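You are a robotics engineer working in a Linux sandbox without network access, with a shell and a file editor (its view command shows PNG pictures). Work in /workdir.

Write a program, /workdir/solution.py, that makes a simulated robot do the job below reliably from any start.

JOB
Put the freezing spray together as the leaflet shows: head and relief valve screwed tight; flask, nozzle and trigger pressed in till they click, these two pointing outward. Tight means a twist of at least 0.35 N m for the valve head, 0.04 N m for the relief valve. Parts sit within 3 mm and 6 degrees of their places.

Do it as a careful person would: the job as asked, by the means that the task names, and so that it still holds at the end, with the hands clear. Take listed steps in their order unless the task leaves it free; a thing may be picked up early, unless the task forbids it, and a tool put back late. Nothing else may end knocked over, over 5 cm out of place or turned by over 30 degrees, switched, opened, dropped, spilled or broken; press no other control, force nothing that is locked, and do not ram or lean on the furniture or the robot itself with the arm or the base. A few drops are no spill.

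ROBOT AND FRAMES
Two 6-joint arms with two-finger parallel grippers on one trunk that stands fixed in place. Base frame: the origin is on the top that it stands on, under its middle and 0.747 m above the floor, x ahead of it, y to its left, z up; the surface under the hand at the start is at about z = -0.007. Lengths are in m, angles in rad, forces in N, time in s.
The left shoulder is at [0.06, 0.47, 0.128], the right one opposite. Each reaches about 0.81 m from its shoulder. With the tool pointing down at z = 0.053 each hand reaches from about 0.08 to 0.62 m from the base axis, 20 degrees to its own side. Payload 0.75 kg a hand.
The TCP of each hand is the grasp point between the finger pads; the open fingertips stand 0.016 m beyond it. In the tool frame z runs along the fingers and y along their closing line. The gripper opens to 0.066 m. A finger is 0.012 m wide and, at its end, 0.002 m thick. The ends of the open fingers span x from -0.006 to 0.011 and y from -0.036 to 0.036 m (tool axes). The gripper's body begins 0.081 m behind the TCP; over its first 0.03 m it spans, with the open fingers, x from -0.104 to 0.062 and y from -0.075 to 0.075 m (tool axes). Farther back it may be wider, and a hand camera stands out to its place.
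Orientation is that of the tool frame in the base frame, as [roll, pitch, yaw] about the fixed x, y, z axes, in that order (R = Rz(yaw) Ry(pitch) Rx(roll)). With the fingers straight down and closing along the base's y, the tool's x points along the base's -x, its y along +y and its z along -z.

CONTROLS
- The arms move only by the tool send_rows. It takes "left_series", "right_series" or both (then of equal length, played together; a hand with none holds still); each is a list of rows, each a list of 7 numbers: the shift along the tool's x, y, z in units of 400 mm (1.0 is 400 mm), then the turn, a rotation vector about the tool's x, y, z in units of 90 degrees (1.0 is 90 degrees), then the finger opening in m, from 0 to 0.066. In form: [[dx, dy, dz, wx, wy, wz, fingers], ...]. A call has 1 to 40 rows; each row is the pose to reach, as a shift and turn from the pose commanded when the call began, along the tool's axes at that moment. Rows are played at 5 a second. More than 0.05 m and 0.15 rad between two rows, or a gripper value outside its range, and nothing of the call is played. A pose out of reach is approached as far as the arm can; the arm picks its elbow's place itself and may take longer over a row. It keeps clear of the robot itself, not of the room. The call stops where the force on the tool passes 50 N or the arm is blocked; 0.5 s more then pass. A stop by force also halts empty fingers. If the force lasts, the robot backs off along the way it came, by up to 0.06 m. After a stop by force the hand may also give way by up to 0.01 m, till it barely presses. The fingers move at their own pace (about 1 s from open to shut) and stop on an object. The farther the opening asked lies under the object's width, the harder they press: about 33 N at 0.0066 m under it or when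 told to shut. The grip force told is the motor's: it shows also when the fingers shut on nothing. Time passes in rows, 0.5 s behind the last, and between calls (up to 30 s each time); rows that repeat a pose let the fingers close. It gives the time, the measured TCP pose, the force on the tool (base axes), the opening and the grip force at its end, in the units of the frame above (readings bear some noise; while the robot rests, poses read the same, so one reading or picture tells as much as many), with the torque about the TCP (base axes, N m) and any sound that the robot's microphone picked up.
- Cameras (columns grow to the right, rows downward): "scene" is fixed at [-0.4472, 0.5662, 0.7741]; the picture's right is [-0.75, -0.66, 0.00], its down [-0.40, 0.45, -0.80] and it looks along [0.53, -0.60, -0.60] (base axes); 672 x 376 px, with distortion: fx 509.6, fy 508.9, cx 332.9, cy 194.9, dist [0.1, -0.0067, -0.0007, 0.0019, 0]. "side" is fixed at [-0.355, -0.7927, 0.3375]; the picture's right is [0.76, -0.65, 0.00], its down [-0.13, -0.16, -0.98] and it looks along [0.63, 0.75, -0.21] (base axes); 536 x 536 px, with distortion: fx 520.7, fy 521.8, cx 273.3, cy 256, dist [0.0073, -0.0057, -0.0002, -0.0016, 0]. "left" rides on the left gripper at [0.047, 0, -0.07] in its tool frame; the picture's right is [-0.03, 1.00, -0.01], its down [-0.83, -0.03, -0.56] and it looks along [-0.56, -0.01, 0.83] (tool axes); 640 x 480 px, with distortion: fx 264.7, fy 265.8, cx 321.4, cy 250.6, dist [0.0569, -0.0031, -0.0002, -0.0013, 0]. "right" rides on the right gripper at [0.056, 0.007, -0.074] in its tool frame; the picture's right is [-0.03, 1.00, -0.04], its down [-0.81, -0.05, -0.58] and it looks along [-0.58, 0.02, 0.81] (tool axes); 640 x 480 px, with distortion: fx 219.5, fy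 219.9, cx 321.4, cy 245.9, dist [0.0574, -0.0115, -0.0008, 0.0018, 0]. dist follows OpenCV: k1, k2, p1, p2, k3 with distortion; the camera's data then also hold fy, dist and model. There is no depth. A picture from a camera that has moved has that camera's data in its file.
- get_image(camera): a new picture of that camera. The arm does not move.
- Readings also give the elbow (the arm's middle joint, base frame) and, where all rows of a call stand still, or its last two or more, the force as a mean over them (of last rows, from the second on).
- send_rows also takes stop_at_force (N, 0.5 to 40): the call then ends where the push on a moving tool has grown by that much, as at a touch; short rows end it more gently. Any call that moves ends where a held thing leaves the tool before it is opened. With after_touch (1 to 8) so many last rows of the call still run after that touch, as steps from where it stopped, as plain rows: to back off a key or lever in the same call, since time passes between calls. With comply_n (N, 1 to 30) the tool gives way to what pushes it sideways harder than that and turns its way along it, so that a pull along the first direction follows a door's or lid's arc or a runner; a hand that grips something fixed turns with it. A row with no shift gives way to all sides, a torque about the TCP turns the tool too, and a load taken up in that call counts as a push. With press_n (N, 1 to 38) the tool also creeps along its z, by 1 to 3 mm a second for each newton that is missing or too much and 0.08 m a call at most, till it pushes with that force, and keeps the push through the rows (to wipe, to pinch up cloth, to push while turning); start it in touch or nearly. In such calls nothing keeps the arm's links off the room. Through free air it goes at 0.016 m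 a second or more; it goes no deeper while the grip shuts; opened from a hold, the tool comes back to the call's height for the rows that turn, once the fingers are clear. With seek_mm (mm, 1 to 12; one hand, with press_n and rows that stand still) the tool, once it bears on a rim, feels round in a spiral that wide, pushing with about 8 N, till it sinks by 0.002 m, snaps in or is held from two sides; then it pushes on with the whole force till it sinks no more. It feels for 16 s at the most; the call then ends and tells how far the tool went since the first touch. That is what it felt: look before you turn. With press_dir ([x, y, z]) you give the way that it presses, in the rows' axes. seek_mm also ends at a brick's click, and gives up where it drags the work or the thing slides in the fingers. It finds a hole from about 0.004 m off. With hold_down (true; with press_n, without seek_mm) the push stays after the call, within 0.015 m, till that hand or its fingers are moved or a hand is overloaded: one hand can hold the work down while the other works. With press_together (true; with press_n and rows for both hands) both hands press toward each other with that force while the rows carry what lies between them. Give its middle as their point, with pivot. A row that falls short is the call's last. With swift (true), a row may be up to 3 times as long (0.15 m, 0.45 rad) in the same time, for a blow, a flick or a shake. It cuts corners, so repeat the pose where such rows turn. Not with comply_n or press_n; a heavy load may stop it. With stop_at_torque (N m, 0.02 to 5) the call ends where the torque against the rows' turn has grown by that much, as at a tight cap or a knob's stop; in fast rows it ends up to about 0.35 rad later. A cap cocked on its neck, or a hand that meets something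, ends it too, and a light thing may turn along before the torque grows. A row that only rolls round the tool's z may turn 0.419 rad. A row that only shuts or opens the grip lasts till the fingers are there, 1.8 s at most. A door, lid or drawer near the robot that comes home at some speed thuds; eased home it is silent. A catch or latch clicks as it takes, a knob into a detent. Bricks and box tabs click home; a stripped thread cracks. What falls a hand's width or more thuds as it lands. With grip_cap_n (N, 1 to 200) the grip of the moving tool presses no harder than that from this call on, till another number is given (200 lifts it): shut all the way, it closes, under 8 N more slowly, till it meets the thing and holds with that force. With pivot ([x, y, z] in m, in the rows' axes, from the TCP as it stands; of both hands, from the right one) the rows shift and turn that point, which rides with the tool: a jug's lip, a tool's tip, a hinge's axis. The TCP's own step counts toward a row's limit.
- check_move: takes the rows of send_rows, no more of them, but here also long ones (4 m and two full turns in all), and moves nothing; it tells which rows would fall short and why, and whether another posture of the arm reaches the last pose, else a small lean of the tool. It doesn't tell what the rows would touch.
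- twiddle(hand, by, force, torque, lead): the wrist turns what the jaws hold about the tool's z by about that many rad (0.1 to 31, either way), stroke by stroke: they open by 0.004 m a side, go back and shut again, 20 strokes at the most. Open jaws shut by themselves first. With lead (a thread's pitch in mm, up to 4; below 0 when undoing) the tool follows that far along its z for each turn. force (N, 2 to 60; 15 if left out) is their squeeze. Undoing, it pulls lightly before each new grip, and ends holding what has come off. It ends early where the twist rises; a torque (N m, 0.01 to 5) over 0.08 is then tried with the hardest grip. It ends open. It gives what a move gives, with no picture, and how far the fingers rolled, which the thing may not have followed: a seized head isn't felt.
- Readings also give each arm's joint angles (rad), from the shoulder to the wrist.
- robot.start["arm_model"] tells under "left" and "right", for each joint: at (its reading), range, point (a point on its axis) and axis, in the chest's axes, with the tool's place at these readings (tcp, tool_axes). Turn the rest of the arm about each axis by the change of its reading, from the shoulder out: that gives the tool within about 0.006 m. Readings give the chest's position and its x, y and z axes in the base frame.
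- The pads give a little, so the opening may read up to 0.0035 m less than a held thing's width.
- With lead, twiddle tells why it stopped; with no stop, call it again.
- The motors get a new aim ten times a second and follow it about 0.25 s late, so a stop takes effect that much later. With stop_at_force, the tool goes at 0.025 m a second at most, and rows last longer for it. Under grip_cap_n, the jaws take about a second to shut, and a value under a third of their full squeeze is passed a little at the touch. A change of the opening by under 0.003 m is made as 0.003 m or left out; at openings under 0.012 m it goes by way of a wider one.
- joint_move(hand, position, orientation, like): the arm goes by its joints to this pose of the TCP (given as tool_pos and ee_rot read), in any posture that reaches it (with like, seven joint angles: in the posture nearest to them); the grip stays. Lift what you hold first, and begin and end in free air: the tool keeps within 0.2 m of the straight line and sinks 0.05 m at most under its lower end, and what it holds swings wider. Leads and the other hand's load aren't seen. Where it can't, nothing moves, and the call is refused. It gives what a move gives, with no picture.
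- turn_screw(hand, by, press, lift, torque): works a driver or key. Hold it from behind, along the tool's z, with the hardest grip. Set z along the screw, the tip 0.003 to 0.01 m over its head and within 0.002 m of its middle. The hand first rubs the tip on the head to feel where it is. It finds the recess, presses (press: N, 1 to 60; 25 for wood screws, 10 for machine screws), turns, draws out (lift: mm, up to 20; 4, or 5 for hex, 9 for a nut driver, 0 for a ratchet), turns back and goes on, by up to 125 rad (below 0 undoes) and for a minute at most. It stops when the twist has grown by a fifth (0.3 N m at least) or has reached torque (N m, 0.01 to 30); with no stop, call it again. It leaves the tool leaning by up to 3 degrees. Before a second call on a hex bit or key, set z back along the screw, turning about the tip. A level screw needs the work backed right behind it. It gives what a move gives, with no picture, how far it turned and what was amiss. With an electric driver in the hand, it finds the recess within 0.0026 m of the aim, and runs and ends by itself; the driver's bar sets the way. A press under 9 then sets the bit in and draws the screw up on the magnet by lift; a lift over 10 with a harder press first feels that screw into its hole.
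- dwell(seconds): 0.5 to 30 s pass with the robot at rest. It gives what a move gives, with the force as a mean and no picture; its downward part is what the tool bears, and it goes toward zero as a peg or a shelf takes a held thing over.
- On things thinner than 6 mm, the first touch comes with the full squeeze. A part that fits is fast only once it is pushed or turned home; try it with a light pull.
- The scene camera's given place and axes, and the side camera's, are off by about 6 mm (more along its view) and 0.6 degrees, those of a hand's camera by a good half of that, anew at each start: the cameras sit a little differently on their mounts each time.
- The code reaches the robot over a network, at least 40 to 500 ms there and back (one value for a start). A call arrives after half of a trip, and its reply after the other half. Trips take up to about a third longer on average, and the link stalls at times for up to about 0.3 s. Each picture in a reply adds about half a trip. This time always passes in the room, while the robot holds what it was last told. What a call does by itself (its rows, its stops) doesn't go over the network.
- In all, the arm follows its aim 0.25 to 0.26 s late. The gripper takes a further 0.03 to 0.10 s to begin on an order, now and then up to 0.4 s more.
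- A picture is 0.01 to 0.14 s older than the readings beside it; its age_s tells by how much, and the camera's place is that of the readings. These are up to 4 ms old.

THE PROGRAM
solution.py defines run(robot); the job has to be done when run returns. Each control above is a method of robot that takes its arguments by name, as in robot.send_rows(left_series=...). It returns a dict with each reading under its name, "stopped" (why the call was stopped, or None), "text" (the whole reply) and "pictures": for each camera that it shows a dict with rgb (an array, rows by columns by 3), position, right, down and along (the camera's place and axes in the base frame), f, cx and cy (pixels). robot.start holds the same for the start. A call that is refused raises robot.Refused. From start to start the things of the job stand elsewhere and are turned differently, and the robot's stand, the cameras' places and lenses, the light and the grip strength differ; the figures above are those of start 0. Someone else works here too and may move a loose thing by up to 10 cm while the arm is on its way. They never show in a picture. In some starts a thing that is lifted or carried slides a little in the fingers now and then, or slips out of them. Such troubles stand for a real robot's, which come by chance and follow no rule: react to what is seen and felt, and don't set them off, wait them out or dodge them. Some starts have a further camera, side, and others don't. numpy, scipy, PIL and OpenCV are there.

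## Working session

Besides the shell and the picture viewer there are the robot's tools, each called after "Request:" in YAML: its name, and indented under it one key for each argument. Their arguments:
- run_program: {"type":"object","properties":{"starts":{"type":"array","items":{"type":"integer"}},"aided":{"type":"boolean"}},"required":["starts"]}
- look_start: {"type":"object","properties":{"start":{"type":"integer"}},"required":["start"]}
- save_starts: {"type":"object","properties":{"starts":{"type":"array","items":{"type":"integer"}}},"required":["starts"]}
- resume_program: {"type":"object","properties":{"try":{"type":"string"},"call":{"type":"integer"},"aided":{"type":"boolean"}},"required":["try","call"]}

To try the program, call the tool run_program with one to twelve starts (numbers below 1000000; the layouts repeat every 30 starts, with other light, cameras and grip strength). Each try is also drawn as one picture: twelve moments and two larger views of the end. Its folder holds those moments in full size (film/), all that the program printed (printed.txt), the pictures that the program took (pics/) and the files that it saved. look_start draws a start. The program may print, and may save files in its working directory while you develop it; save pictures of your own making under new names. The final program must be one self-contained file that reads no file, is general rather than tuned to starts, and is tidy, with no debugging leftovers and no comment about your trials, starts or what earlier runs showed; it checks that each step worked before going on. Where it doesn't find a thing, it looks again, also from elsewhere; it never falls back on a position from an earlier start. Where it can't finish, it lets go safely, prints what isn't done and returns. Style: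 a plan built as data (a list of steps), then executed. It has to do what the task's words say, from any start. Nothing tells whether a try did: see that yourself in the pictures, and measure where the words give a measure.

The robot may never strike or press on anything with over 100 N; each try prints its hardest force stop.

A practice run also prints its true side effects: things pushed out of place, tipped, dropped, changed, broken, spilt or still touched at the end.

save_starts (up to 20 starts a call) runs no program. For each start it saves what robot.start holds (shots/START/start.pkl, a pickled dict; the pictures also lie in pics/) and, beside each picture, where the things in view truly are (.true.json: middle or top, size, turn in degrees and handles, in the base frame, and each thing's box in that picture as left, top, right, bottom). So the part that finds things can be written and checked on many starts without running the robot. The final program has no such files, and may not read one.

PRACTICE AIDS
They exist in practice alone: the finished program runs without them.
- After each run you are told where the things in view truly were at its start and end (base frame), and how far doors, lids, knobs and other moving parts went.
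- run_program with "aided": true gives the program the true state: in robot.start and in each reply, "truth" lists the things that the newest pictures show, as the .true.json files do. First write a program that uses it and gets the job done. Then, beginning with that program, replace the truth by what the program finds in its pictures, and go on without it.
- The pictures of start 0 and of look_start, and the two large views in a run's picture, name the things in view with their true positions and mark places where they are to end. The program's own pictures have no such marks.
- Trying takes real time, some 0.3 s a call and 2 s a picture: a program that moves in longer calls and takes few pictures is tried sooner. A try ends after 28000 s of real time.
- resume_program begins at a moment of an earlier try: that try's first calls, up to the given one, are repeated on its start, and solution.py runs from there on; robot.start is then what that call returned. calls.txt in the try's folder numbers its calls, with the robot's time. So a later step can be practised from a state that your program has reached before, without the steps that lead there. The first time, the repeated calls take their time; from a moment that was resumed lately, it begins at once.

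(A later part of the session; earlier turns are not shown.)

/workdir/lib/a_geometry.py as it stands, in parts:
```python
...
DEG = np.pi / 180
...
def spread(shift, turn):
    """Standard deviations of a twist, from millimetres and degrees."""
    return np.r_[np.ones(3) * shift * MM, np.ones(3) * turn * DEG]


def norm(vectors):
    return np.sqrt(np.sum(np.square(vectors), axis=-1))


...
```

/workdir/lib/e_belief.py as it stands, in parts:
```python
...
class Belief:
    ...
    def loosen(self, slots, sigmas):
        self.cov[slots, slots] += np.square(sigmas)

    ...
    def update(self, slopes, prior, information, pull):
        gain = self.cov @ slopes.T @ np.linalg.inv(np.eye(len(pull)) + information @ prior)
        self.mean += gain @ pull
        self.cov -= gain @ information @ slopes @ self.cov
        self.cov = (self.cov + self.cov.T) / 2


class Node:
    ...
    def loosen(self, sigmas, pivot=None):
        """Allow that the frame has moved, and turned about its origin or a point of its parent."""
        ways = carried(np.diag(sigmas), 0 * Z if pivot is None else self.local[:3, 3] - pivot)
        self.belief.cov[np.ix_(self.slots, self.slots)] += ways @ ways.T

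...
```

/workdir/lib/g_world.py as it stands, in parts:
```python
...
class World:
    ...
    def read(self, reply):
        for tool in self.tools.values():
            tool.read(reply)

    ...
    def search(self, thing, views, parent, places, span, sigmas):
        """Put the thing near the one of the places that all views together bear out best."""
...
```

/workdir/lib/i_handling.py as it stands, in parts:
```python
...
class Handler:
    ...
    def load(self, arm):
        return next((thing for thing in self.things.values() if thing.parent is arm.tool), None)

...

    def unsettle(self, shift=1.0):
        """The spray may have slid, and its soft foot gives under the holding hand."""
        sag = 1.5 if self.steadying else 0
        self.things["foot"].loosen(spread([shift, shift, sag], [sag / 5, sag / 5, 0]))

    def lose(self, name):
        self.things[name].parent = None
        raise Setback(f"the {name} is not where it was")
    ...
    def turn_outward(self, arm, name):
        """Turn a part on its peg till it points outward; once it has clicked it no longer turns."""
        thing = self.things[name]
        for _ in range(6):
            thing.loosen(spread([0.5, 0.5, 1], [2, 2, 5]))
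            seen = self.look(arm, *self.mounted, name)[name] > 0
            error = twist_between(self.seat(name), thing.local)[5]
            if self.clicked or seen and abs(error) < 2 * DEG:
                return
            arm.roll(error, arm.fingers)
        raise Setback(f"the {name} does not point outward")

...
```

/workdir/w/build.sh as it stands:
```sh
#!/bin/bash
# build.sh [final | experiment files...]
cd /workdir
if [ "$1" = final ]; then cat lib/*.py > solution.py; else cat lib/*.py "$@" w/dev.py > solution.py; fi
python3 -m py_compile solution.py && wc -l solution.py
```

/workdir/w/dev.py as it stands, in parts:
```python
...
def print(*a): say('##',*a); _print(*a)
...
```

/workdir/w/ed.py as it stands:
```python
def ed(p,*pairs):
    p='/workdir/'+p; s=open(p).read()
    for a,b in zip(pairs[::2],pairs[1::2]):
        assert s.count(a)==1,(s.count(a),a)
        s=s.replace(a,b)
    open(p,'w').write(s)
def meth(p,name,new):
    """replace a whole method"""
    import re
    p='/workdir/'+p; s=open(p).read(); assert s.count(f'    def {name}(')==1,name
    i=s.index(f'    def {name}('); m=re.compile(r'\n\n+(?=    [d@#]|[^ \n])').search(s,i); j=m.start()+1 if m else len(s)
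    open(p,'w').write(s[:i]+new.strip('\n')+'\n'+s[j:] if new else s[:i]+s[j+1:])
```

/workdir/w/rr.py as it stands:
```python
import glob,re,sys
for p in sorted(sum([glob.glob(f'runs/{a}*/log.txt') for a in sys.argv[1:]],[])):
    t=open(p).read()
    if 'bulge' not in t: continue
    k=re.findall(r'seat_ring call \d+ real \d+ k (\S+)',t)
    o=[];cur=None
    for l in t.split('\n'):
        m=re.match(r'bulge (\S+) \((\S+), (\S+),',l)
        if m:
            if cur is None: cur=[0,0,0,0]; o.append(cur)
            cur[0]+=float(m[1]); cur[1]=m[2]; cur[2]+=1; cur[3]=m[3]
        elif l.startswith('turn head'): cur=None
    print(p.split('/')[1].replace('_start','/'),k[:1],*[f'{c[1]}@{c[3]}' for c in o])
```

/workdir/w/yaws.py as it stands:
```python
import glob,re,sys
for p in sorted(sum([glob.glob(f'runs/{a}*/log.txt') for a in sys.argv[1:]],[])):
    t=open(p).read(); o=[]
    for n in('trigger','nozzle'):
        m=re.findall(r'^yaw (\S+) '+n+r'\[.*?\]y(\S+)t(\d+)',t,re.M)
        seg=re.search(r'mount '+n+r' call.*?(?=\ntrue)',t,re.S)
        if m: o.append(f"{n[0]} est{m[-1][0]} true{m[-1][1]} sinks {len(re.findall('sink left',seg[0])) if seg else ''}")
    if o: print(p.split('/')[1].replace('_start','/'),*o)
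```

```bash
cd /workdir && cat lib/f_fitting.py; grep -n "def fit" -A75 lib/g_world.py | cut -d- -f2- | head -110
```

```text
# ---------------------------------------------------------------- finding a shape in a picture

SCATTER = qmc.Sobol(6, seed=1).random(512)
SCATTER_NORMAL = ndtri(0.005 + 0.99 * SCATTER)


def edge_scores(picture, camera, outline, pivot, twists, level, count=90):
    """How well the outline lies on edges of its colour, for each of many twists about pivot."""
    share = np.cumsum(outline.weights) / outline.weights.sum()
    chosen = np.searchsorted(share, (np.arange(count) + 0.5) / count)
    turns = camera[:3, :3].T @ Rotation.from_rotvec(twists[:, 3:]).as_matrix()
    points = ((outline.points[chosen] - pivot) @ turns.transpose(0, 2, 1)
              + apply(inverse(camera), pivot + twists[:, :3])[:, None])
    pixels = picture.project(points)
    inside = picture.contains(pixels)
    direction = np.round(bearing(outline.normals[chosen].T) / np.pi * 8) % 8
    pixels[..., 1] += direction * picture.size[1]
    scores = np.zeros(inside.shape)
    for colour in set(outline.colour[chosen]):
        mine = outline.colour[chosen] == colour
        scores[:, mine] = remap(picture.edge_maps(colour)[level], pixels[:, mine] / 2 ** level)
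    return (scores * inside).mean(1) / 255


class Fit:
    """Where a picture shows a body, as a twist from where it is expected with some covariance."""

    def __init__(self, picture, camera, body, screens, prior, breadth=1.3):
        self.picture, self.camera, self.body = picture, camera, body
        self.screens, self.prior = screens, prior
        self.twist = np.zeros(6)
        self.support = self.seen = self.length = 0.0
        if self.hunt(breadth):
            self.polish()

    @classmethod
    def best(cls, *setting):
        """The best of a wide search and, unless that is beyond doubt, of narrower ones."""
        fits = []
        for breadth in (1.3, 0.45, 0):
            fits.append(cls(*setting, breadth))
            if not 0.1 < fits[0].support < 0.85:
                break
        return max(fits, key=lambda fit: fit.support - 0.003 * fit.surprise ** 2)

    @property
    def pose(self):
        return nudged(self.body.pose, self.twist)

    def outline(self):
        body = Body(self.body.shape, self.pose, self.body.scale)
        outline = Outline(self.picture, self.camera, body, self.screens)
        self.seen, self.length = len(outline.index) / max(outline.whole, 1), outline.lengths.sum()
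        return outline if len(outline.index) >= 10 and self.length > 30 else None

    def hunt(self, breadth):
        """Try many twists within so many standard deviations, and narrow them down on the best."""
        outline = self.outline()
        if not outline:
            return False
        root = np.linalg.cholesky(self.prior)
        slopes = outline.slopes(self.pose) @ root * np.sqrt(2 / len(outline.index))
        _, sway, ways = np.linalg.svd(slopes, full_matrices=False)
        width, place = sway[0] * breadth, np.zeros(6)
        while width > 1:
            tries = SCATTER_NORMAL * np.minimum(width / (sway + 1e-9), breadth) @ ways
            level = int(np.clip(np.log2(width) - 0.3, 0, 4))
            scores = edge_scores(self.picture, self.camera, outline, self.pose[:3, 3],
                                 tries @ root.T, level)
            scores *= np.exp(-0.004 * norm(place + tries) ** 2)
            order = np.argsort(-scores)[:8]
            close = norm((tries[order] - tries[order[0]]) @ ways.T * sway) < 1.5 * width
            place = place + tries[order[close]].mean(0)
            self.twist, width = root @ place, width * 0.65
            outline = self.outline()
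            if not outline:
                return False
        return True

    def polish(self):
        """Pull the outline onto the nearest edges, and count how much of it they bear out."""
        for reach in (5, 3.5, 2.5, 2, 2):
            outline = self.outline()
            if not outline:
                return
            offsets, strength = self.picture.edge_offsets(outline.pixels, outline.normals, reach)
            trust = ramp(strength, 1.5, 4) * self.colouring(outline, offsets)
            weights = (trust * np.minimum(1, outline.lengths / 5) * (3 / reach) ** 2
                       / (1 + (2.5 * offsets / reach) ** 2) ** 2)
            slopes = outline.slopes(self.pose)
            self.information = slopes.T @ (slopes * weights[:, None])
            self.pull = slopes.T @ (weights * offsets) + self.information @ self.twist
            self.twist = self.prior @ np.linalg.solve(np.eye(6) + self.information @ self.prior,
                                                      self.pull)
        self.support = np.average(trust * ramp(abs(offsets), 1.6, 0.8), weights=outline.weights)

    def colouring(self, outline, offsets):
        """How well the pixels just inside the edges fit the body's colours."""
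        depths = offsets[:, None] - np.array([1, 2, 3])
        rgb = remap(self.picture.rgb,
                    outline.pixels[:, None] + outline.normals[:, None] * depths[..., None])
        fits = np.zeros(len(offsets))
        for colour in set(outline.colour):
            mine = outline.colour == colour
            fits[mine] = likeness(colour, rgb[mine]).max(1)
        return fits

    @property
    def surprise(self):
        return np.sqrt(self.twist @ np.linalg.solve(self.prior, self.twist))
101:    def fit(self, thing, view):
        """Fit the thing's outline near where it is believed to be; None if it is out of sight."""
        self.read(view.reply)
        camera, body = view.camera, self.body(thing)
        if not self.patch(view, camera.pose, body).size:
            return None
        ray = body.pose[:3, 3] - camera.pose[:3, 3]
        slopes = thing.slopes() - carried(camera.slopes(), ray)
        slopes[:3, self.size[0]] -= ray
        prior = slopes @ self.belief.cov @ slopes.T + self.model_error(body, ray)
        fit = Fit.best(view.picture, camera.pose, body, self.screens(thing), prior)
        fit.slopes = slopes
        return fit

    @staticmethod
    def model_error(body, ray):
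        """What a fit may be off by because the shape and its blurred edges are not quite true."""
        blur = np.hypot(0.1, 0.7 * norm(ray))
        error = np.diag(spread(blur, blur / body.shape.radius / DEG) ** 2)
        error[:3, :3] += np.outer(ray, ray) * (blur / body.shape.radius) ** 2
        return error

    def observe(self, thing, view, least=0.5):
        """Learn from a view that should show this share of a thing; tell how far it bears it out."""
        fit = self.fit(thing, view)
        if not fit or fit.seen < least or fit.length < 30:
            return 0.0
        if fit.support > 0.5:
            self.belief.update(fit.slopes, fit.prior, fit.information, fit.pull)
        return fit.support - 0.5

    def choose_shape(self, thing, view, shapes):
        """Give a held thing the one of some shapes that a view bears out best."""
        supports = []
        for shape in shapes:
            thing.held_shape = shape
            supports.append(self.fit(thing, view).support)
        thing.held_shape = shapes[np.argmax(supports)]

    def lead(self, thing, view, places, span):
        """The pose within span of any of the places that a view bears out best, and how well."""
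        self.read(view.reply)
        camera, screens = view.camera.pose, self.screens(thing)
        twists, found = (2 * SCATTER[:256] - 1) * span, []
        for place in places:
            body = self.body(thing, place)
            patch = self.patch(view, camera, body, span[0])[::2, ::2]
            if not all(likeness(colour, patch).sum() > 1
                       for colour in set(thing.shape.colours) - {"rough"}):
                continue
            outline = Outline(view.picture, camera, body, screens)
            if len(outline.index) > max(0.5 * outline.whole, 10):
                scores = edge_scores(view.picture, camera, outline, place[:3, 3], twists, 2)
                found.append((scores.max(), nudged(place, twists[scores.argmax()])))
        prior = np.diag(np.clip(span, spread([3, 3, 6], [2, 2, 0.1]), spread([3, 3, 6], 8)) ** 2)
        fits = [Fit(view.picture, camera, self.body(thing, pose), screens, prior)
                for _, pose in sorted(found, key=lambda item: -item[0])[:6]]
        return max([(fit.support * ramp(fit.seen, 0, 0.7), fit.body.pose) for fit in fits],
                   key=lambda item: item[0], default=(0.0, None))

    def search(self, thing, views, parent, places, span, sigmas):
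        """Put the thing near the one of the places that all views together bear out best."""
        leads = [self.lead(thing, view, places, span) for view in views]
        before = self.belief.copy()
        best = 0.22, thing.parent, thing.nominal, before
        for i in np.argsort([-score for score, _ in leads])[:4]:
            if leads[i][0] < 0.5 or best[0] > 0.9:
                break
            place = inverse(parent.pose) @ leads[i][1]
            thing.put(parent, place, sigmas)
            order = sorted(range(len(views)), key=lambda j: abs(j - i))
            merit = sum(self.observe(thing, views[j]) for j in order)
            if merit > best[0]:
                best = merit, parent, place, self.belief.copy()
            self.belief.restore(before)
        _, thing.parent, thing.nominal, belief = best
```

```bash
cd /workdir && python - <<'E'
import sys; sys.path.insert(0,'w')
from ed import *
meth('lib/i_handling.py','unsettle','''    def unsettle(self, shift=1.0):
        """The spray may have slid and turned, and its soft foot gives under the holding hand."""
        sag = 1.5 if self.steadying else 0
        self.things["foot"].loosen(spread([shift, shift, sag], [sag / 5, sag / 5, 0]))
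        if "head" in self.mounted:
            self.things["head"].loosen(spread(0, [0, 0, 1.5]))
''')
ed('lib/i_handling.py','abs(error) < 2 * DEG','abs(error) < 1.7 * DEG')
E
w/build.sh; mkdir -p old/v092; cp lib/*.py old/v092/; df -h /workdir | tail -1
```

```text
2401 solution.py
/dev/vda        252G  6.6G   75G   9% /
```

Request:
run_program:
  starts: [212,213,214,216,219,229,234,238,239]
  aided: true

```text
start 212: the program ran to its end; ended at 474 s after 277 calls; force stops 0; side effects: none; picture: runs/092_start212/film.png
truly, at the start (base frame, m): spray foot middle [0.172, 0.042, 0.012], turned -106.0 degrees; insulating sleeve middle [0.098, 0.181, 0.036], turned -145.0 degrees; seal ring middle [0.171, -0.132, 0.017]; dip tube middle [0.235, -0.164, 0.062], turned 33.0 degrees; spray flask middle [0.238, 0.136, 0.061], turned -132.0 degrees; valve head middle [0.175, 0.282, 0.023], turned -117.0 degrees; relief valve middle [0.157, -0.196, 0.022], turned -41.0 degrees; spray nozzle middle [0.144, -0.28, 0.046], turned -99.0 degrees; spray trigger middle [0.217, -0.279, 0.042], turned 81.0 degrees; leaflet middle [0.427, -0.134, 0.133], turned -110.0 degrees; spray parts stand middle [0.19, -0.206, 0.05], turned -99.0 degrees
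truly, at the end (base frame, m): spray foot middle [0.139, -0.003, 0.012], turned 153.0 degrees; insulating sleeve middle [0.046, 0.135, 0.027], turned -142.0 degrees; seal ring middle [0.171, -0.132, 0.017]; dip tube middle [0.235, -0.164, 0.062], turned 33.0 degrees; spray flask middle [0.139, -0.003, 0.069], turned 35.0 degrees; valve head middle [0.175, 0.282, 0.023], turned -117.0 degrees; relief valve middle [0.157, -0.196, 0.022], turned -41.0 degrees; spray nozzle middle [0.144, -0.28, 0.046], turned -99.0 degrees; spray trigger middle [0.217, -0.279, 0.042], turned 81.0 degrees; spray parts stand middle [0.19, -0.206, 0.05], turned -99.0 degrees; leaflet middle [0.441, -0.14, 0.133], turned -113.0 degrees; drying beads tub middle [0.342, -0.698, 0.046], turned -124.0 degrees
Setback (press the flask into the foot): stopped in row 8 (left hand): the held thing left the tool; the commanded pose is now the measured one
Setback (press the flask into the foot): the spray is not where it was
Setback (press the flask into the foot): not found: foot
Setback (press the flask into the foot): not found: foot
Not done: press the flask into the foot; slide the sleeve over the flask; make sure of the dip tube on the stand; make sure of the nozzle on the stand; make sure of the trigger on the stand; lay the seal ring round the neck; hang the dip tube into the flask; set the valve head on the neck; hold the spray steady; screw the valve head tight; see that the head has not squeezed the seal ring out; screw the relief valve on tight; turn the pegs clear of the holding hand; press the trigger on, pointing outward; press the nozzle on, pointing outward; check that the valve head is still tight; clear the hands and check the spray
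278 calls, 943 s, cpu 276 s

start 213: the program ran to its end; ended at 1013 s after 712 calls; force stops 0; side effects: none; picture: runs/092_start213/film.png
truly, at the start (base frame, m): spray foot middle [0.181, 0.143, 0.006], turned -61.0 degrees; insulating sleeve middle [0.208, 0.376, 0.03], turned -88.0 degrees; seal ring middle [0.148, -0.081, 0.01]; dip tube middle [0.224, -0.078, 0.056], turned 124.0 degrees; spray flask middle [0.209, 0.279, 0.055], turned -106.0 degrees; valve head middle [0.138, 0.35, 0.017], turned -45.0 degrees; relief valve middle [0.155, -0.168, 0.016], turned 20.0 degrees; spray nozzle middle [0.199, -0.226, 0.04], turned -70.0 degrees; spray trigger middle [0.267, -0.2, 0.036], turned 108.0 degrees; spray parts stand middle [0.204, -0.137, 0.044], turned -70.0 degrees; leaflet middle [0.487, 0.191, 0.118], turned -86.0 degrees
truly, at the end (base frame, m): spray foot middle [0.147, 0.016, 0.006], turned -53.0 degrees; insulating sleeve middle [0.147, 0.017, 0.055], turned -22.0 degrees; seal ring middle [0.149, 0.016, 0.105]; dip tube middle [0.147, 0.016, 0.086], turned 133.0 degrees; spray flask middle [0.147, 0.016, 0.063], turned -97.0 degrees; valve head middle [0.147, 0.016, 0.131], turned -166.0 degrees; relief valve middle [0.147, 0.016, 0.158], turned 35.0 degrees; spray nozzle middle [0.103, 0.006, 0.163], turned -167.0 degrees; spray trigger middle [0.178, 0.024, 0.131], turned -168.0 degrees; spray parts stand middle [0.199, -0.134, 0.044], turned -70.0 degrees; leaflet middle [0.487, 0.191, 0.118], turned -86.0 degrees; drying beads tub middle [0.551, -0.532, 0.037], turned -61.0 degrees
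Setback (lay the seal ring round the neck): stopped in row 4 (right hand): the held thing left the tool; the commanded pose is now the measured one
Setback (lay the seal ring round the neck): the ring is not where it was
The spray is put together.
713 calls, 2758 s, cpu 173 s

start 214: the program ran to its end; ended at 961 s after 667 calls; force stops 0; side effects: none; picture: runs/092_start214/film.png
truly, at the start (base frame, m): spray foot middle [0.226, 0.025, 0.01], turned -100.0 degrees; insulating sleeve middle [0.107, 0.241, 0.034], turned -89.0 degrees; seal ring middle [0.116, -0.095, 0.014]; dip tube middle [0.18, -0.123, 0.06], turned 17.0 degrees; spray flask middle [0.211, 0.238, 0.059], turned -123.0 degrees; valve head middle [0.009, 0.232, 0.021], turned -103.0 degrees; relief valve middle [0.103, -0.172, 0.02], turned 97.0 degrees; spray nozzle middle [0.095, -0.248, 0.044], turned -95.0 degrees; spray trigger middle [0.17, -0.241, 0.04], turned 85.0 degrees; leaflet middle [0.437, 0.173, 0.133], turned -69.0 degrees; spray parts stand middle [0.136, -0.169, 0.048], turned -95.0 degrees; drying beads tub middle [0.605, -0.536, 0.041], turned -76.0 degrees
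truly, at the end (base frame, m): spray foot middle [0.178, 0.018, 0.01], turned 46.0 degrees; insulating sleeve middle [0.179, 0.018, 0.059], turned -168.0 degrees; seal ring middle [0.182, 0.019, 0.11]; dip tube middle [0.179, 0.017, 0.091], turned 133.0 degrees; spray flask middle [0.178, 0.018, 0.067], turned -7.0 degrees; valve head middle [0.178, 0.017, 0.136], turned -163.0 degrees; relief valve middle [0.178, 0.017, 0.164], turned -60.0 degrees; spray nozzle middle [0.134, 0.006, 0.168], turned -166.0 degrees; spray trigger middle [0.209, 0.027, 0.136], turned -164.0 degrees; spray parts stand middle [0.136, -0.17, 0.048], turned -95.0 degrees; leaflet middle [0.437, 0.173, 0.133], turned -69.0 degrees
The spray is put together.
668 calls, 3244 s, cpu 159 s

start 216: the program ran to its end; ended at 1290 s after 704 calls; force stops 0; side effects: none; picture: runs/092_start216/film.png
truly, at the start (base frame, m): spray foot middle [0.174, 0.056, 0.005], turned -72.0 degrees; insulating sleeve middle [0.115, 0.31, 0.029], turned -75.0 degrees; seal ring middle [0.16, -0.087, 0.01]; dip tube middle [0.237, -0.098, 0.055], turned -101.0 degrees; spray flask middle [0.251, 0.245, 0.054], turned -90.0 degrees; valve head middle [-0.011, 0.148, 0.016], turned -59.0 degrees; relief valve middle [0.176, -0.172, 0.015], turned 176.0 degrees; spray nozzle middle [0.192, -0.239, 0.039], turned -78.0 degrees; spray trigger middle [0.254, -0.199, 0.035], turned 102.0 degrees; leaflet middle [0.43, -0.018, 0.129], turned -92.0 degrees; spray parts stand middle [0.209, -0.153, 0.043], turned -78.0 degrees
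truly, at the end (base frame, m): spray foot middle [0.116, 0.017, 0.005], turned 81.0 degrees; insulating sleeve middle [0.116, 0.018, 0.054], turned -23.0 degrees; seal ring middle [0.114, 0.017, 0.104]; dip tube middle [0.115, 0.017, 0.085], turned 94.0 degrees; spray flask middle [0.116, 0.017, 0.062], turned 102.0 degrees; valve head middle [0.116, 0.017, 0.129], turned -169.0 degrees; relief valve middle [0.116, 0.017, 0.156], turned -40.0 degrees; spray nozzle middle [0.073, 0.009, 0.161], turned -169.0 degrees; spray trigger middle [0.147, 0.022, 0.129], turned -171.0 degrees; spray parts stand middle [0.206, -0.158, 0.043], turned -79.0 degrees
The spray is put together.
705 calls, 3528 s, cpu 166 s

start 219: the program ran to its end; ended at 1052 s after 741 calls; force stops 0; side effects: none; picture: runs/092_start219/film.png
truly, at the start (base frame, m): spray foot middle [0.137, 0.076, 0.008], turned -57.0 degrees; insulating sleeve middle [0.196, 0.359, 0.031], turned -69.0 degrees; seal ring middle [0.181, -0.056, 0.012]; dip tube middle [0.25, -0.079, 0.057], turned 10.0 degrees; spray flask middle [0.107, 0.229, 0.056], turned -95.0 degrees; valve head middle [-0.027, 0.133, 0.019], turned -54.0 degrees; relief valve middle [0.178, -0.119, 0.018], turned -55.0 degrees; spray nozzle middle [0.188, -0.212, 0.041], turned -86.0 degrees; spray trigger middle [0.259, -0.194, 0.037], turned 94.0 degrees; leaflet middle [0.41, 0.222, 0.127], turned -87.0 degrees; spray parts stand middle [0.215, -0.13, 0.045], turned -86.0 degrees
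truly, at the end (base frame, m): spray foot middle [0.122, 0.035, 0.008], turned -176.0 degrees; insulating sleeve middle [0.122, 0.036, 0.056], turned -22.0 degrees; seal ring middle [0.12, 0.036, 0.105]; dip tube middle [0.121, 0.034, 0.087], turned -79.0 degrees; spray flask middle [0.122, 0.035, 0.064], turned 176.0 degrees; valve head middle [0.122, 0.035, 0.131], turned -155.0 degrees; relief valve middle [0.122, 0.035, 0.158], turned -140.0 degrees; spray nozzle middle [0.081, 0.016, 0.161], turned -156.0 degrees; spray trigger middle [0.15, 0.048, 0.131], turned -155.0 degrees; leaflet middle [0.41, 0.222, 0.127], turned -87.0 degrees; spray parts stand middle [0.214, -0.134, 0.045], turned -86.0 degrees
The spray is put together.
742 calls, 3812 s, cpu 165 s

start 229: the program ran to its end; ended at 992 s after 678 calls; force stops 0; side effects: none; picture: runs/092_start229/film.png
truly, at the start (base frame, m): spray foot middle [0.154, 0.015, 0.004], turned -53.0 degrees; insulating sleeve middle [0.027, 0.297, 0.027], turned -82.0 degrees; seal ring middle [0.218, -0.199, 0.009]; dip tube middle [0.294, -0.206, 0.053], turned 4.0 degrees; spray flask middle [0.038, 0.099, 0.053], turned -104.0 degrees; valve head middle [-0.012, 0.176, 0.015], turned -69.0 degrees; relief valve middle [0.238, -0.287, 0.014], turned -8.0 degrees; spray nozzle middle [0.257, -0.348, 0.038], turned -75.0 degrees; spray trigger middle [0.336, -0.32, 0.034], turned 113.0 degrees; spray parts stand middle [0.269, -0.262, 0.041], turned -75.0 degrees; drying beads tub middle [0.602, -0.542, 0.036], turned -101.0 degrees; leaflet middle [0.337, 0.158, 0.118], turned -84.0 degrees
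truly, at the end (base frame, m): spray foot middle [0.131, -0.013, 0.004], turned 104.0 degrees; insulating sleeve middle [0.13, -0.013, 0.053], turned -141.0 degrees; seal ring middle [0.131, -0.015, 0.102]; dip tube middle [0.131, -0.012, 0.083], turned 167.0 degrees; spray flask middle [0.131, -0.013, 0.06], turned 53.0 degrees; valve head middle [0.131, -0.013, 0.128], turned -168.0 degrees; relief valve middle [0.131, -0.013, 0.155], turned 134.0 degrees; spray nozzle middle [0.088, -0.02, 0.159], turned -172.0 degrees; spray trigger middle [0.162, -0.007, 0.128], turned -171.0 degrees; spray parts stand middle [0.268, -0.263, 0.041], turned -76.0 degrees; leaflet middle [0.337, 0.158, 0.118], turned -84.0 degrees
Setback (screw the relief valve on tight): the fingers missed the valve
The spray is put together.
679 calls, 2961 s, cpu 156 s

start 234: the program ran to its end; ended at 2750 s after 1775 calls; force stops 0; side effects: none; picture: runs/092_start234/film.png
truly, at the start (base frame, m): spray foot middle [0.101, 0.057, 0.003], turned -81.0 degrees; insulating sleeve middle [-0.015, 0.248, 0.025], turned -120.0 degrees; seal ring middle [0.158, -0.17, 0.007]; dip tube middle [0.227, -0.173, 0.05], turned -11.0 degrees; spray flask middle [0.208, 0.186, 0.05], turned -72.0 degrees; valve head middle [0.064, 0.204, 0.013], turned -75.0 degrees; relief valve middle [0.18, -0.235, 0.012], turned -94.0 degrees; spray nozzle middle [0.188, -0.309, 0.036], turned -77.0 degrees; spray trigger middle [0.258, -0.291, 0.031], turned 96.0 degrees; leaflet middle [0.373, 0.203, 0.133], turned -71.0 degrees; spray parts stand middle [0.202, -0.227, 0.039], turned -77.0 degrees; drying beads tub middle [0.605, -0.483, 0.037], turned -110.0 degrees
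truly, at the end (base frame, m): spray foot middle [0.117, -0.011, 0.003], turned -166.0 degrees; insulating sleeve middle [0.116, -0.011, 0.05], turned -169.0 degrees; seal ring middle [0.12, -0.008, 0.097]; dip tube middle [0.117, -0.011, 0.079], turned 176.0 degrees; spray flask middle [0.117, -0.011, 0.057], turned 134.0 degrees; valve head middle [0.117, -0.011, 0.122], turned -9.0 degrees; relief valve middle [0.18, -0.235, 0.012], turned -94.0 degrees; spray nozzle middle [0.188, -0.31, 0.036], turned -76.0 degrees; spray trigger middle [0.253, -0.281, 0.031], turned 104.0 degrees; spray parts stand middle [0.202, -0.227, 0.039], turned -76.0 degrees; leaflet middle [0.373, 0.203, 0.133], turned -71.0 degrees
Setback (slide the sleeve over the flask): the sleeve is not where it was
Setback (see that the head has not squeezed the seal ring out): the ring stands out from under the head
Setback (see that the head has not squeezed the seal ring out): the ring stands out from under the head
Setback (see that the head has not squeezed the seal ring out): the ring stands out from under the head
Setback (see that the head has not squeezed the seal ring out): the ring stands out from under the head
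Not done: see that the head has not squeezed the seal ring out; screw the relief valve on tight; turn the pegs clear of the holding hand; press the trigger on, pointing outward; press the nozzle on, pointing outward; check that the valve head is still tight; clear the hands and check the spray
1776 calls, 8968 s, cpu 287 s

start 238: the program ran to its end; ended at 1311 s after 777 calls; force stops 0; side effects: w cryo head on the floor; picture: runs/092_start238/film.png
truly, at the start (base frame, m): spray foot middle [0.152, -0.028, 0.007], turned 59.0 degrees; insulating sleeve middle [0.082, -0.304, 0.03], turned 88.0 degrees; seal ring middle [0.093, 0.152, 0.012]; dip tube middle [0.025, 0.18, 0.056], turned -165.0 degrees; spray flask middle [0.042, -0.16, 0.055], turned 99.0 degrees; valve head middle [0.111, -0.189, 0.018], turned 86.0 degrees; relief valve middle [0.079, 0.206, 0.017], turned -152.0 degrees; spray nozzle middle [0.107, 0.299, 0.041], turned 85.0 degrees; spray trigger middle [0.031, 0.281, 0.036], turned -88.0 degrees
truly, at the end (base frame, m): spray foot middle [0.118, -0.048, 0.007], turned 163.0 degrees; insulating sleeve middle [0.118, -0.049, 0.055], turned -96.0 degrees; seal ring middle [0.118, -0.05, 0.108]; dip tube middle [0.119, -0.048, 0.085], turned 13.0 degrees; spray flask middle [0.118, -0.048, 0.063], turned -112.0 degrees; valve head middle [-0.046, 2.144, -0.72], turned 140.0 degrees; relief valve middle [0.182, -0.112, 0.003], turned 156.0 degrees; spray nozzle middle [0.107, 0.3, 0.041], turned 85.0 degrees; spray trigger middle [0.036, 0.294, 0.037], turned -96.0 degrees; spray parts stand middle [0.067, 0.225, 0.044], turned 85.0 degrees
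Setback (stand the foot where both hands reach it): the foot is not where it was
Setback (lay the seal ring round the neck): the ring does not show in the fingers
Setback (set the valve head on the neck): the head does not show in its place
Setback (screw the valve head tight): the fingers missed the head
Setback (screw the relief valve on tight): the fingers missed the valve
Setback (screw the relief valve on tight): the fingers missed the valve
Setback (screw the relief valve on tight): the fingers missed the valve
Setback (screw the relief valve on tight): the fingers missed the valve
Not done: screw the relief valve on tight; turn the pegs clear of the holding hand; press the trigger on, pointing outward; press the nozzle on, pointing outward; check that the valve head is still tight; clear the hands and check the spray
778 calls, 2936 s, cpu 172 s

start 239: the program ran to its end; ended at 2367 s after 1795 calls; force stops 0; side effects: none; picture: runs/092_start239/film.png
truly, at the start (base frame, m): spray foot middle [0.046, 0.102, 0.006], turned -100.0 degrees; insulating sleeve middle [0.006, 0.313, 0.03], turned -120.0 degrees; seal ring middle [0.087, -0.122, 0.011]; dip tube middle [0.158, -0.147, 0.057], turned -85.0 degrees; spray flask middle [0.223, 0.218, 0.056], turned -88.0 degrees; valve head middle [0.256, 0.324, 0.017], turned -40.0 degrees; relief valve middle [0.066, -0.205, 0.016], turned -88.0 degrees; spray nozzle middle [0.093, -0.283, 0.041], turned -86.0 degrees; spray trigger middle [0.171, -0.272, 0.036], turned 85.0 degrees; leaflet middle [0.415, 0.048, 0.12], turned -91.0 degrees; spray parts stand middle [0.122, -0.199, 0.044], turned -86.0 degrees; drying beads tub middle [0.349, -0.614, 0.038], turned -74.0 degrees
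truly, at the end (base frame, m): spray foot middle [0.141, -0.011, 0.006], turned 162.0 degrees; insulating sleeve middle [0.142, -0.01, 0.056], turned -126.0 degrees; seal ring middle [0.143, -0.009, 0.106]; dip tube middle [0.141, -0.011, 0.087], turned 20.0 degrees; spray flask middle [0.141, -0.011, 0.064], turned 18.0 degrees; valve head middle [0.141, -0.011, 0.132], turned -175.0 degrees; relief valve middle [0.141, -0.011, 0.16], turned 97.0 degrees; spray nozzle middle [0.1, -0.283, 0.041], turned -85.0 degrees; spray trigger middle [0.168, -0.306, 0.006], turned -6.0 degrees; spray parts stand middle [0.127, -0.197, 0.044], turned -85.0 degrees; leaflet middle [0.415, 0.048, 0.12], turned -91.0 degrees
Setback (see that the head has not squeezed the seal ring out): the head does not come tight
Setback (press the trigger on, pointing outward): the trigger caught on its way in
Setback (press the trigger on, pointing outward): the trigger caught on its way in
Setback (press the trigger on, pointing outward): the trigger caught on its way in
Setback (press the trigger on, pointing outward): the trigger caught on its way in
Not done: press the trigger on, pointing outward; press the nozzle on, pointing outward; check that the valve head is still tight; clear the hands and check the spray
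1796 calls, 9402 s, cpu 238 s
```

```bash
cd /workdir; export OMP_NUM_THREADS=1 OPENBLAS_NUM_THREADS=1; python w/rr.py 092; python w/ring2.py 092; python w/yaws.py 092; for r in 213 214 216 219 229; do grep "^true" runs/092_start$r/log.txt | tail -1 | cut -c1-330; grep "^bulge" runs/092_start$r/log.txt | tail -3 | tr '\n' ' '; done
```

```text
092/213 ['0.975'] 3.6@-54 1.2@-7
092/214 ['0.982'] 3.1@178 4.4@154 2.7@131
092/216 ['0.963'] 3.6@-57 2.1@-58
092/219 ['0.958'] 4.5@-115 2.1@-149 5.1@178 2.8@136 3.4@122 1.8@134
092/229 ['0.963'] 3.5@79 2.9@104 2.2@68
092/234 ['0.925'] 1.3@-126 4.8@-144 4.5@-139 4.0@-150 4.8@-158 4.1@-153 4.6@-169 4.6@-168 3.6@-163 4.5@-176 4.4@179 3.6@173 4.5@172 3.7@166 3.7@169 4.1@156 4.7@161 4.7@159 4.8@161 4.7@161 3.4@151 4.3@144 4.4@144 3.3@151 3.7@137 3.6@138 3.7@136 3.9@139 3.3@125 4.2@120 4.0@121 3.9@117 3.9@115 4.0@116 3.8@105 4.0@102 3.6@103 3.6@93 3.4@90 3.7@88 4.6@80 3.6@77 4.0@73 4.4@60 4.4@52 3.5@58 4.8@37 4.9@38
092/238 ['0.940'] 1319.7@-86
092/239 ['0.984'] 4.0@0 3.1@-72 4.3@-134 1.8@-20
092_start213 k0.98 z114.6 2.1@133 r22.3 | z111.7 1.9@135 r22.2 | z110.3 1.8@115 r22.1 | z109.4 2.2@117 r22.3 | z108.6 1.9@98 r22.3
092_start214 k0.99 z114.0 1.4@87 r22.2 | z111.5 1.0@88 r22.3 | z110.4 1.2@97 r22.2 | z109.8 1.9@86 r22.5 | z108.8 2.7@28 r22.8
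092_start216 k0.96 z115.0 1.8@-122 r22.3 | z111.8 2.0@-179 r22.2 | z110.5 2.1@113 r22.2 | z108.8 2.1@129 r22.3 | z108.9 2.3@94 r22.1
092_start219 k0.96 z115.1 1.5@104 r22.1 | z111.5 1.9@152 r22.1 | z110.1 1.7@153 r22.1 | z109.1 1.3@104 r22.5 | z108.4 2.2@-13 r22.9
092_start229 k0.96 z114.5 1.9@79 r22.1 | z111.8 1.9@80 r22.1 | z109.7 2.0@71 r22.1 | z108.9 1.3@20 r22.4 | z108.8 2.3@-119 r22.4
092_start234 k0.93 z116.3 2.1@74 r22.7 | z111.3 2.1@32 r22.2 | z109.6 1.7@21 r22.2 | z109.2 1.8@15 r22.2 | z108.7 3.4@-60 r23.5
092_start239 k0.99 z115.0 1.8@-121 r22.0 | z111.7 1.8@-136 r22.2 | z110.0 1.9@-136 r22.1 | z108.8 1.7@-174 r22.6 | z108.6 2.2@67 r22.9
092/213 t est-1.2 true-2 sinks 1 n est-1.6 true-1 sinks 1
092/214 t est-1.4 true-2 sinks 1 n est-3.2 true-3 sinks 1
092/216 t est-0.2 true-3 sinks 1 n est-0.6 true0 sinks 1
092/219 t est1.8 true0 sinks 1 n est-0.3 true-1 sinks 1
092/229 t est-0.4 true-2 sinks 1 n est-3.3 true-4 sinks 1
true flask[0.  0.  0.2]y-44t0 sleeve[-1.  -0.1 -0.5]y75t0 ring[-0.2  2.  -0.9]y97t0 tube[0.  0.  0.5]y-130t0 head[ 0.   0.  -0.7]y-69t0 valve[0.  0.  0.3]y-159t0 trigger[-0.4 -0.8  0.5]y-2t0 nozzle[ 0.7 -0.5 -0.3]y-1t2
bulge 0.00 (2.3, -7, 294.0) bulge 0.00 (2.3, -7, 294.0) bulge 0.52 (1.2, -7, 294.0) true flask[0.  0.  0.1]y-53t0 sleeve[ 1.   0.1 -0.7]y-161t0 ring[ 3.8  1.5 -0.9]y7t0 tube[ 1.1 -0.9  0.2]y140t0 head[ 0.1 -1.  -0.7]y-156t0 valve[0. 0. 1.]y103t0 trigger[-0.6 -0.8  0.6]y-1t0 nozzle[ 0.6 -0.9 -1.7]y-3t3
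bulge 0.53 (2.7, 131, -153.0) bulge 0.01 (2.7, 131, -153.0) bulge 0.00 (2.7, 131, -153.0) true flask[0.  0.  0.3]y21t0 sleeve[ 1.  -0.2 -0.2]y-125t0 ring[ 0.4  2.  -1.4]y-102t0 tube[ 0.2  1.  -0.1]y-8t0 head[ 0.   0.  -0.2]y89t0 valve[ 0.   0.  -0.2]y129t0 trigger[-0.2  0.5 -0.6]y-2t0 nozzle[-0.  -0.4  0.2]y0t1
bulge 0.00 (2.0, -78, 89.0) bulge 0.25 (2.7, -81, 89.0) bulge 0.00 (2.1, -58, 89.0) true flask[0.  0.  0.3]y-8t0 sleeve[ 0.1 -1.  -0.2]y162t0 ring[ 2.1 -0.9 -0.9]y-176t0 tube[0.9 1.1 0.1]y105t0 head[ 0.   0.  -0.7]y29t0 valve[0. 0. 1.]y15t0 trigger[0.2 0.1 0.3]y0t0 nozzle[ 1.6  0.4 -2.6]y-1t4
bulge 0.19 (1.6, 144, -332.0) bulge 0.00 (1.6, 144, -332.0) bulge 0.00 (1.8, 134, -332.0) true flask[0.  0.  0.3]y-51t0 sleeve[-0.6  0.8 -0.2]y166t0 ring[-1.6 -1.2 -0.4]y-53t0 tube[0.8 0.6 0.9]y113t0 head[ 0.   0.  -0.2]y139t0 valve[0.  0.  0.8]y-58t0 trigger[-0.4 -0.2  0.4]y-3t0 nozzle[-0.2 -0.2  0.2]y-4t1
bulge 0.27 (2.2, 74, 140.0) bulge 0.00 (2.3, 71, 141.0) bulge 0.00 (2.2, 68, 141.0) 
```

```bash
cd /workdir && export OMP_NUM_THREADS=1 OPENBLAS_NUM_THREADS=1; cat > w/rt.py <<'E'
# ring offset through each re-tightening
import glob,re,sys,pickle,numpy as np
def off(T):
    t,f,h=T['seal ring'],T['spray flask'],T['valve head']
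    o=np.array(h['centre'][:2])*.6+.4*np.array(f['centre'][:2])
    c=(np.array(t['corners'])[:,:2]-o)*1000; s=np.linalg.lstsq(np.c_[2*c,np.ones(4)],(c**2).sum(1),rcond=None)[0]
    return np.linalg.norm((s[:2]+2*(t['centre'][:2]-o)*1000)/3)
def rounds(p):
    t=open(p+'/log.txt').read(); L=pickle.load(open(p+'/log.pkl','rb')); T={}; S=[]
    for x in L: T.update({k['name']:k for k in x.get('truth',[])}); S.append(dict(T))
    c0=int(re.search(r'^  (\d+) t',t,re.M)[1])-1; R=[]; n=0
    for l in t.split('\n'):
        m=re.match(r'  (\d+) t',l)
        if m: n=int(m[1])-c0
        m=re.match(r'turn head (\S+): (\S+)',l)
        if m:
            if m[1]=='0': R.append([])
            if R: R[-1].append((int(m[1]),int(m[2]),off(S[n]),S[n]['valve head']['yaw']-S[n]['spray flask']['yaw']))
        m=re.match(r'bulge (\S+) \((\S+),',l)
        if m and R: R[-1].append((99,float(m[1]),float(m[2]),0))
    return R
if __name__=='__main__':
  for p in sorted(sum([glob.glob(f'runs/{a}*') for a in sys.argv[1:]],[])):
    for r in rounds(p)[:4]:
        e=[x for x in r if x[0]==99]; r=[x for x in r if x[0]!=99][:12]
        if e: print(p[-3:],*[f"{'E' if x[0]<0 else ''}{(x[3]-r[-1][3]+180)%360-180:.0f}:{x[2]*10:.0f}" for x in r],'->',f'{np.mean([x[2] for x in e])*10:.0f}')
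E
python w/rt.py 092_start21[3469] 092_start229 092_start23[49] 085_start20; python - <<'E'
import pickle
L=pickle.load(open('/workdir/runs/092_start214/log.pkl','rb'))
for x in L[-12:-9]:
    print([k for k in x.get('truth',[]) if k['name'] in('seal ring',)])
E
```

```text
201 0:13 0:20 0:20 0:19 0:20 0:17 0:12 0:18 0:18 0:20 0:20 -> 8
201 3:9 E40:28 12:38 10:36 8:29 6:29 4:31 2:31 0:33 0:33 0:34 -> 33
201 -1:34 E37:27 11:41 9:40 7:39 5:40 5:40 2:40 0:40 0:40 0:40 -> 40
201 2:40 E40:33 15:32 14:33 12:30 10:30 8:30 6:31 4:31 2:30 0:31 0:30 -> 32
202 0:31 0:31 0:31 0:31 0:31 0:31 0:30 -> 31
202 0:29 E35:40 8:37 6:37 5:41 3:42 1:42 0:41 -> 42
202 4:41 E37:37 11:33 9:32 7:33 5:31 3:31 1:29 0:29 0:29 -> 30
202 4:29 E40:40 13:27 11:32 9:29 7:24 5:24 4:25 2:24 0:24 0:25 -> 25
205 9:28 8:28 6:28 4:36 4:37 1:35 0:37 0:37 -> 36
205 0:29 E37:19 9:23 7:23 6:23 4:23 2:31 0:31 0:34 -> 28
205 0:32 E39:21 10:45 8:42 6:42 4:41 2:41 0:37 0:37 -> 35
205 1:35 E38:14 10:20 8:18 6:18 4:18 3:17 1:17 0:19 -> 17
207 0:32 1:23 0:27 -> 27
207 0:35 E38:25 10:44 8:44 6:48 4:48 3:49 1:48 0:48 -> 48
207 7:47 E45:30 17:30 15:32 13:24 11:24 10:25 8:25 6:26 4:27 2:27 0:25 -> 24
207 0:24 E36:26 9:31 7:31 6:36 3:37 2:37 0:29 -> 28
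213 12:28 11:35 10:35 8:36 6:38 4:37 2:37 1:37 0:37 -> 36
213 1:37 E38:26 11:14 9:16 6:16 5:15 3:15 1:16 1:22 0:20 0:18 0:16 -> 19
214 1:33 1:33 0:32 1:30 1:31 0:32 -> 31
214 0:32 E30:34 3:41 0:41 0:39 -> 44
214 1:36 E30:28 3:24 1:25 -1:26 -1:26 0:28 0:21 -> 27
216 0:27 1:29 0:29 0:28 -> 35
216 -1:36 E36:41 9:27 7:26 5:26 3:20 1:26 1:26 0:23 0:23 -> 23
219 4:39 4:43 4:43 3:43 1:43 0:43 0:43 -> 45
219 0:41 E37:34 9:33 7:39 5:37 3:31 2:25 1:28 0:28 -> 21
219 7:23 E44:26 15:40 13:40 11:40 10:42 8:41 6:42 4:49 3:48 2:50 0:50 -> 51
219 -4:51 E33:31 7:30 6:24 4:24 3:26 1:28 -1:28 -1:30 0:35 -> 28
229 13:31 11:26 10:35 8:34 5:32 4:33 3:31 1:31 0:33 -> 35
229 1:31 E39:17 11:32 8:31 6:30 4:34 3:35 1:31 0:31 -> 29
229 0:31 E37:20 9:25 7:23 5:23 3:22 1:23 -1:22 0:23 0:22 0:21 -> 22
234 7:20 5:20 3:22 2:22 0:22 0:21 0:23 0:21 -> 13
234 1:27 E37:22 10:35 8:38 6:44 4:45 2:45 0:45 0:45 0:45 0:47 -> 48
234 0:45 E38:41 9:45 7:45 5:45 3:42 1:42 0:45 0:44 0:45 -> 45
234 1:40 E38:41 9:42 7:42 5:42 3:42 1:42 0:42 0:43 0:45 -> 40
239 7:38 6:39 4:39 2:39 0:40 0:30 0:40 -> 40
[{'name': 'seal ring', 'centre': [0.182, 0.019, 0.11], 'corners': [[0.201, 0.028, 0.109], [0.177, 0.041, 0.109], [0.159, 0.011, 0.109], [0.19, -0.002, 0.112]], 'top_z': 0.112}]
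[{'name': 'seal ring', 'centre': [0.182, 0.019, 0.11], 'corners': [[0.201, 0.028, 0.109], [0.177, 0.041, 0.109], [0.159, 0.011, 0.109], [0.19, -0.002, 0.112]], 'top_z': 0.112}]
[{'name': 'seal ring', 'centre': [0.182, 0.019, 0.11], 'corners': [[0.201, 0.028, 0.109], [0.177, 0.041, 0.109], [0.159, 0.011, 0.109], [0.19, -0.002, 0.112]], 'top_z': 0.112}]
```

```bash
cd /workdir && export OMP_NUM_THREADS=1 OPENBLAS_NUM_THREADS=1; cat > w/rf.py <<'E'
# ring centre offset in the flask's frame, averaged over each phase after seat_ring
import glob,re,sys,pickle,numpy as np
def vec(T):
    t,f,h=T['seal ring'],T['spray flask'],T['valve head']
    o=np.array(h['centre'][:2])*.62+.38*(np.array(f['centre'][:2]))
    e=(t['centre'][:2]-o)*1000
    return complex(*e)*np.exp(-1j*np.radians(f['yaw']))
for p in sorted(sum([glob.glob(f'runs/{a}*') for a in sys.argv[1:]],[])):
    t=open(p+'/log.txt').read(); B=re.findall(r'^bulge (\S+)',t,re.M); M=[re.search(k+r' call (\d+)',t) for k in('screw valve','face','mount trigger','snug','finish')]
    if not M[0] or not B: continue
    L=pickle.load(open(p+'/log.pkl','rb')); T={}; S=[]
    for x in L: T.update({k['name']:k for k in x.get('truth',[])}); S.append(dict(T))
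    N=[int(m[1]) for m in M if m]+[len(S)]; N=[N[0]-7]+N; V=[np.mean(list({vec(s) for s in S[a:b]})) for a,b in zip(N,N[1:])]
    print(p[-3:],'+'.join(B[-3:]),*[f'{abs(v):.1f}@{np.degrees(np.angle(v)):.0f}' for v in V],'all',f'{abs(np.mean(V)):.1f}')
E
python w/rf.py 081 085 092
```

```text
160 0.32+0.00+0.00 2.0@-66 2.1@-81 1.9@-81 all 2.0
161 0.04+0.00+0.00 1.4@-79 1.6@-88 1.4@11 1.4@-3 all 1.0
164 0.00+0.00+0.11 1.0@-84 2.1@-100 1.4@-110 1.9@-96 all 1.6
166 0.00+0.00+0.00 1.2@-73 0.7@-97 0.3@-103 0.8@-86 all 0.7
173 0.07+0.00+0.00 1.8@143 1.5@149 1.4@141 1.7@153 1.2@139 1.1@130 all 1.4
176 0.15+0.00+0.00 2.0@-79 1.7@-98 2.0@-90 all 1.9
187 0.13+0.00+0.00 1.0@-160 0.5@-160 all 0.8
191 0.00+0.00+0.00 2.0@-76 1.9@-64 all 1.9
196 0.45+0.00+0.00 2.0@-74 1.7@-78 1.8@-74 1.5@-73 all 1.7
197 0.00+0.29+0.00 2.2@46 2.2@36 2.5@39 2.2@31 all 2.3
201 0.00+0.04+0.00 1.4@-92 1.1@-105 0.9@-105 1.1@-101 all 1.1
202 0.17+0.00+0.00 1.1@-68 1.7@-69 1.9@-71 1.6@-83 all 1.6
205 0.06+0.00+0.00 2.2@-152 1.9@-155 1.9@-152 1.6@-168 1.4@-166 1.1@-159 all 1.7
207 0.00+0.01+0.22 1.4@59 0.8@57 0.0@0 0.5@105 all 0.7
213 0.00+0.00+0.52 1.5@123 1.8@103 1.8@102 1.5@97 1.7@112 2.1@111 all 1.7
214 0.53+0.01+0.00 2.8@20 2.8@21 2.8@20 2.7@15 3.0@16 3.9@25 all 3.0
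216 0.00+0.25+0.00 2.4@75 2.4@88 2.0@80 2.3@75 2.1@76 2.0@78 all 2.2
219 0.19+0.00+0.00 2.1@-49 1.9@-46 2.2@-24 2.5@-33 2.6@-35 2.2@-23 all 2.2
229 0.27+0.00+0.00 2.2@-143 1.7@-127 1.7@-125 1.5@-141 1.8@-132 2.0@-124 all 1.8
238 0.04+0.08+0.14 1363.2@25 1364.2@25 all 1363.6
239 0.00+0.04+0.00 2.2@46 2.0@43 1.8@42 1.9@39 all 2.0
```

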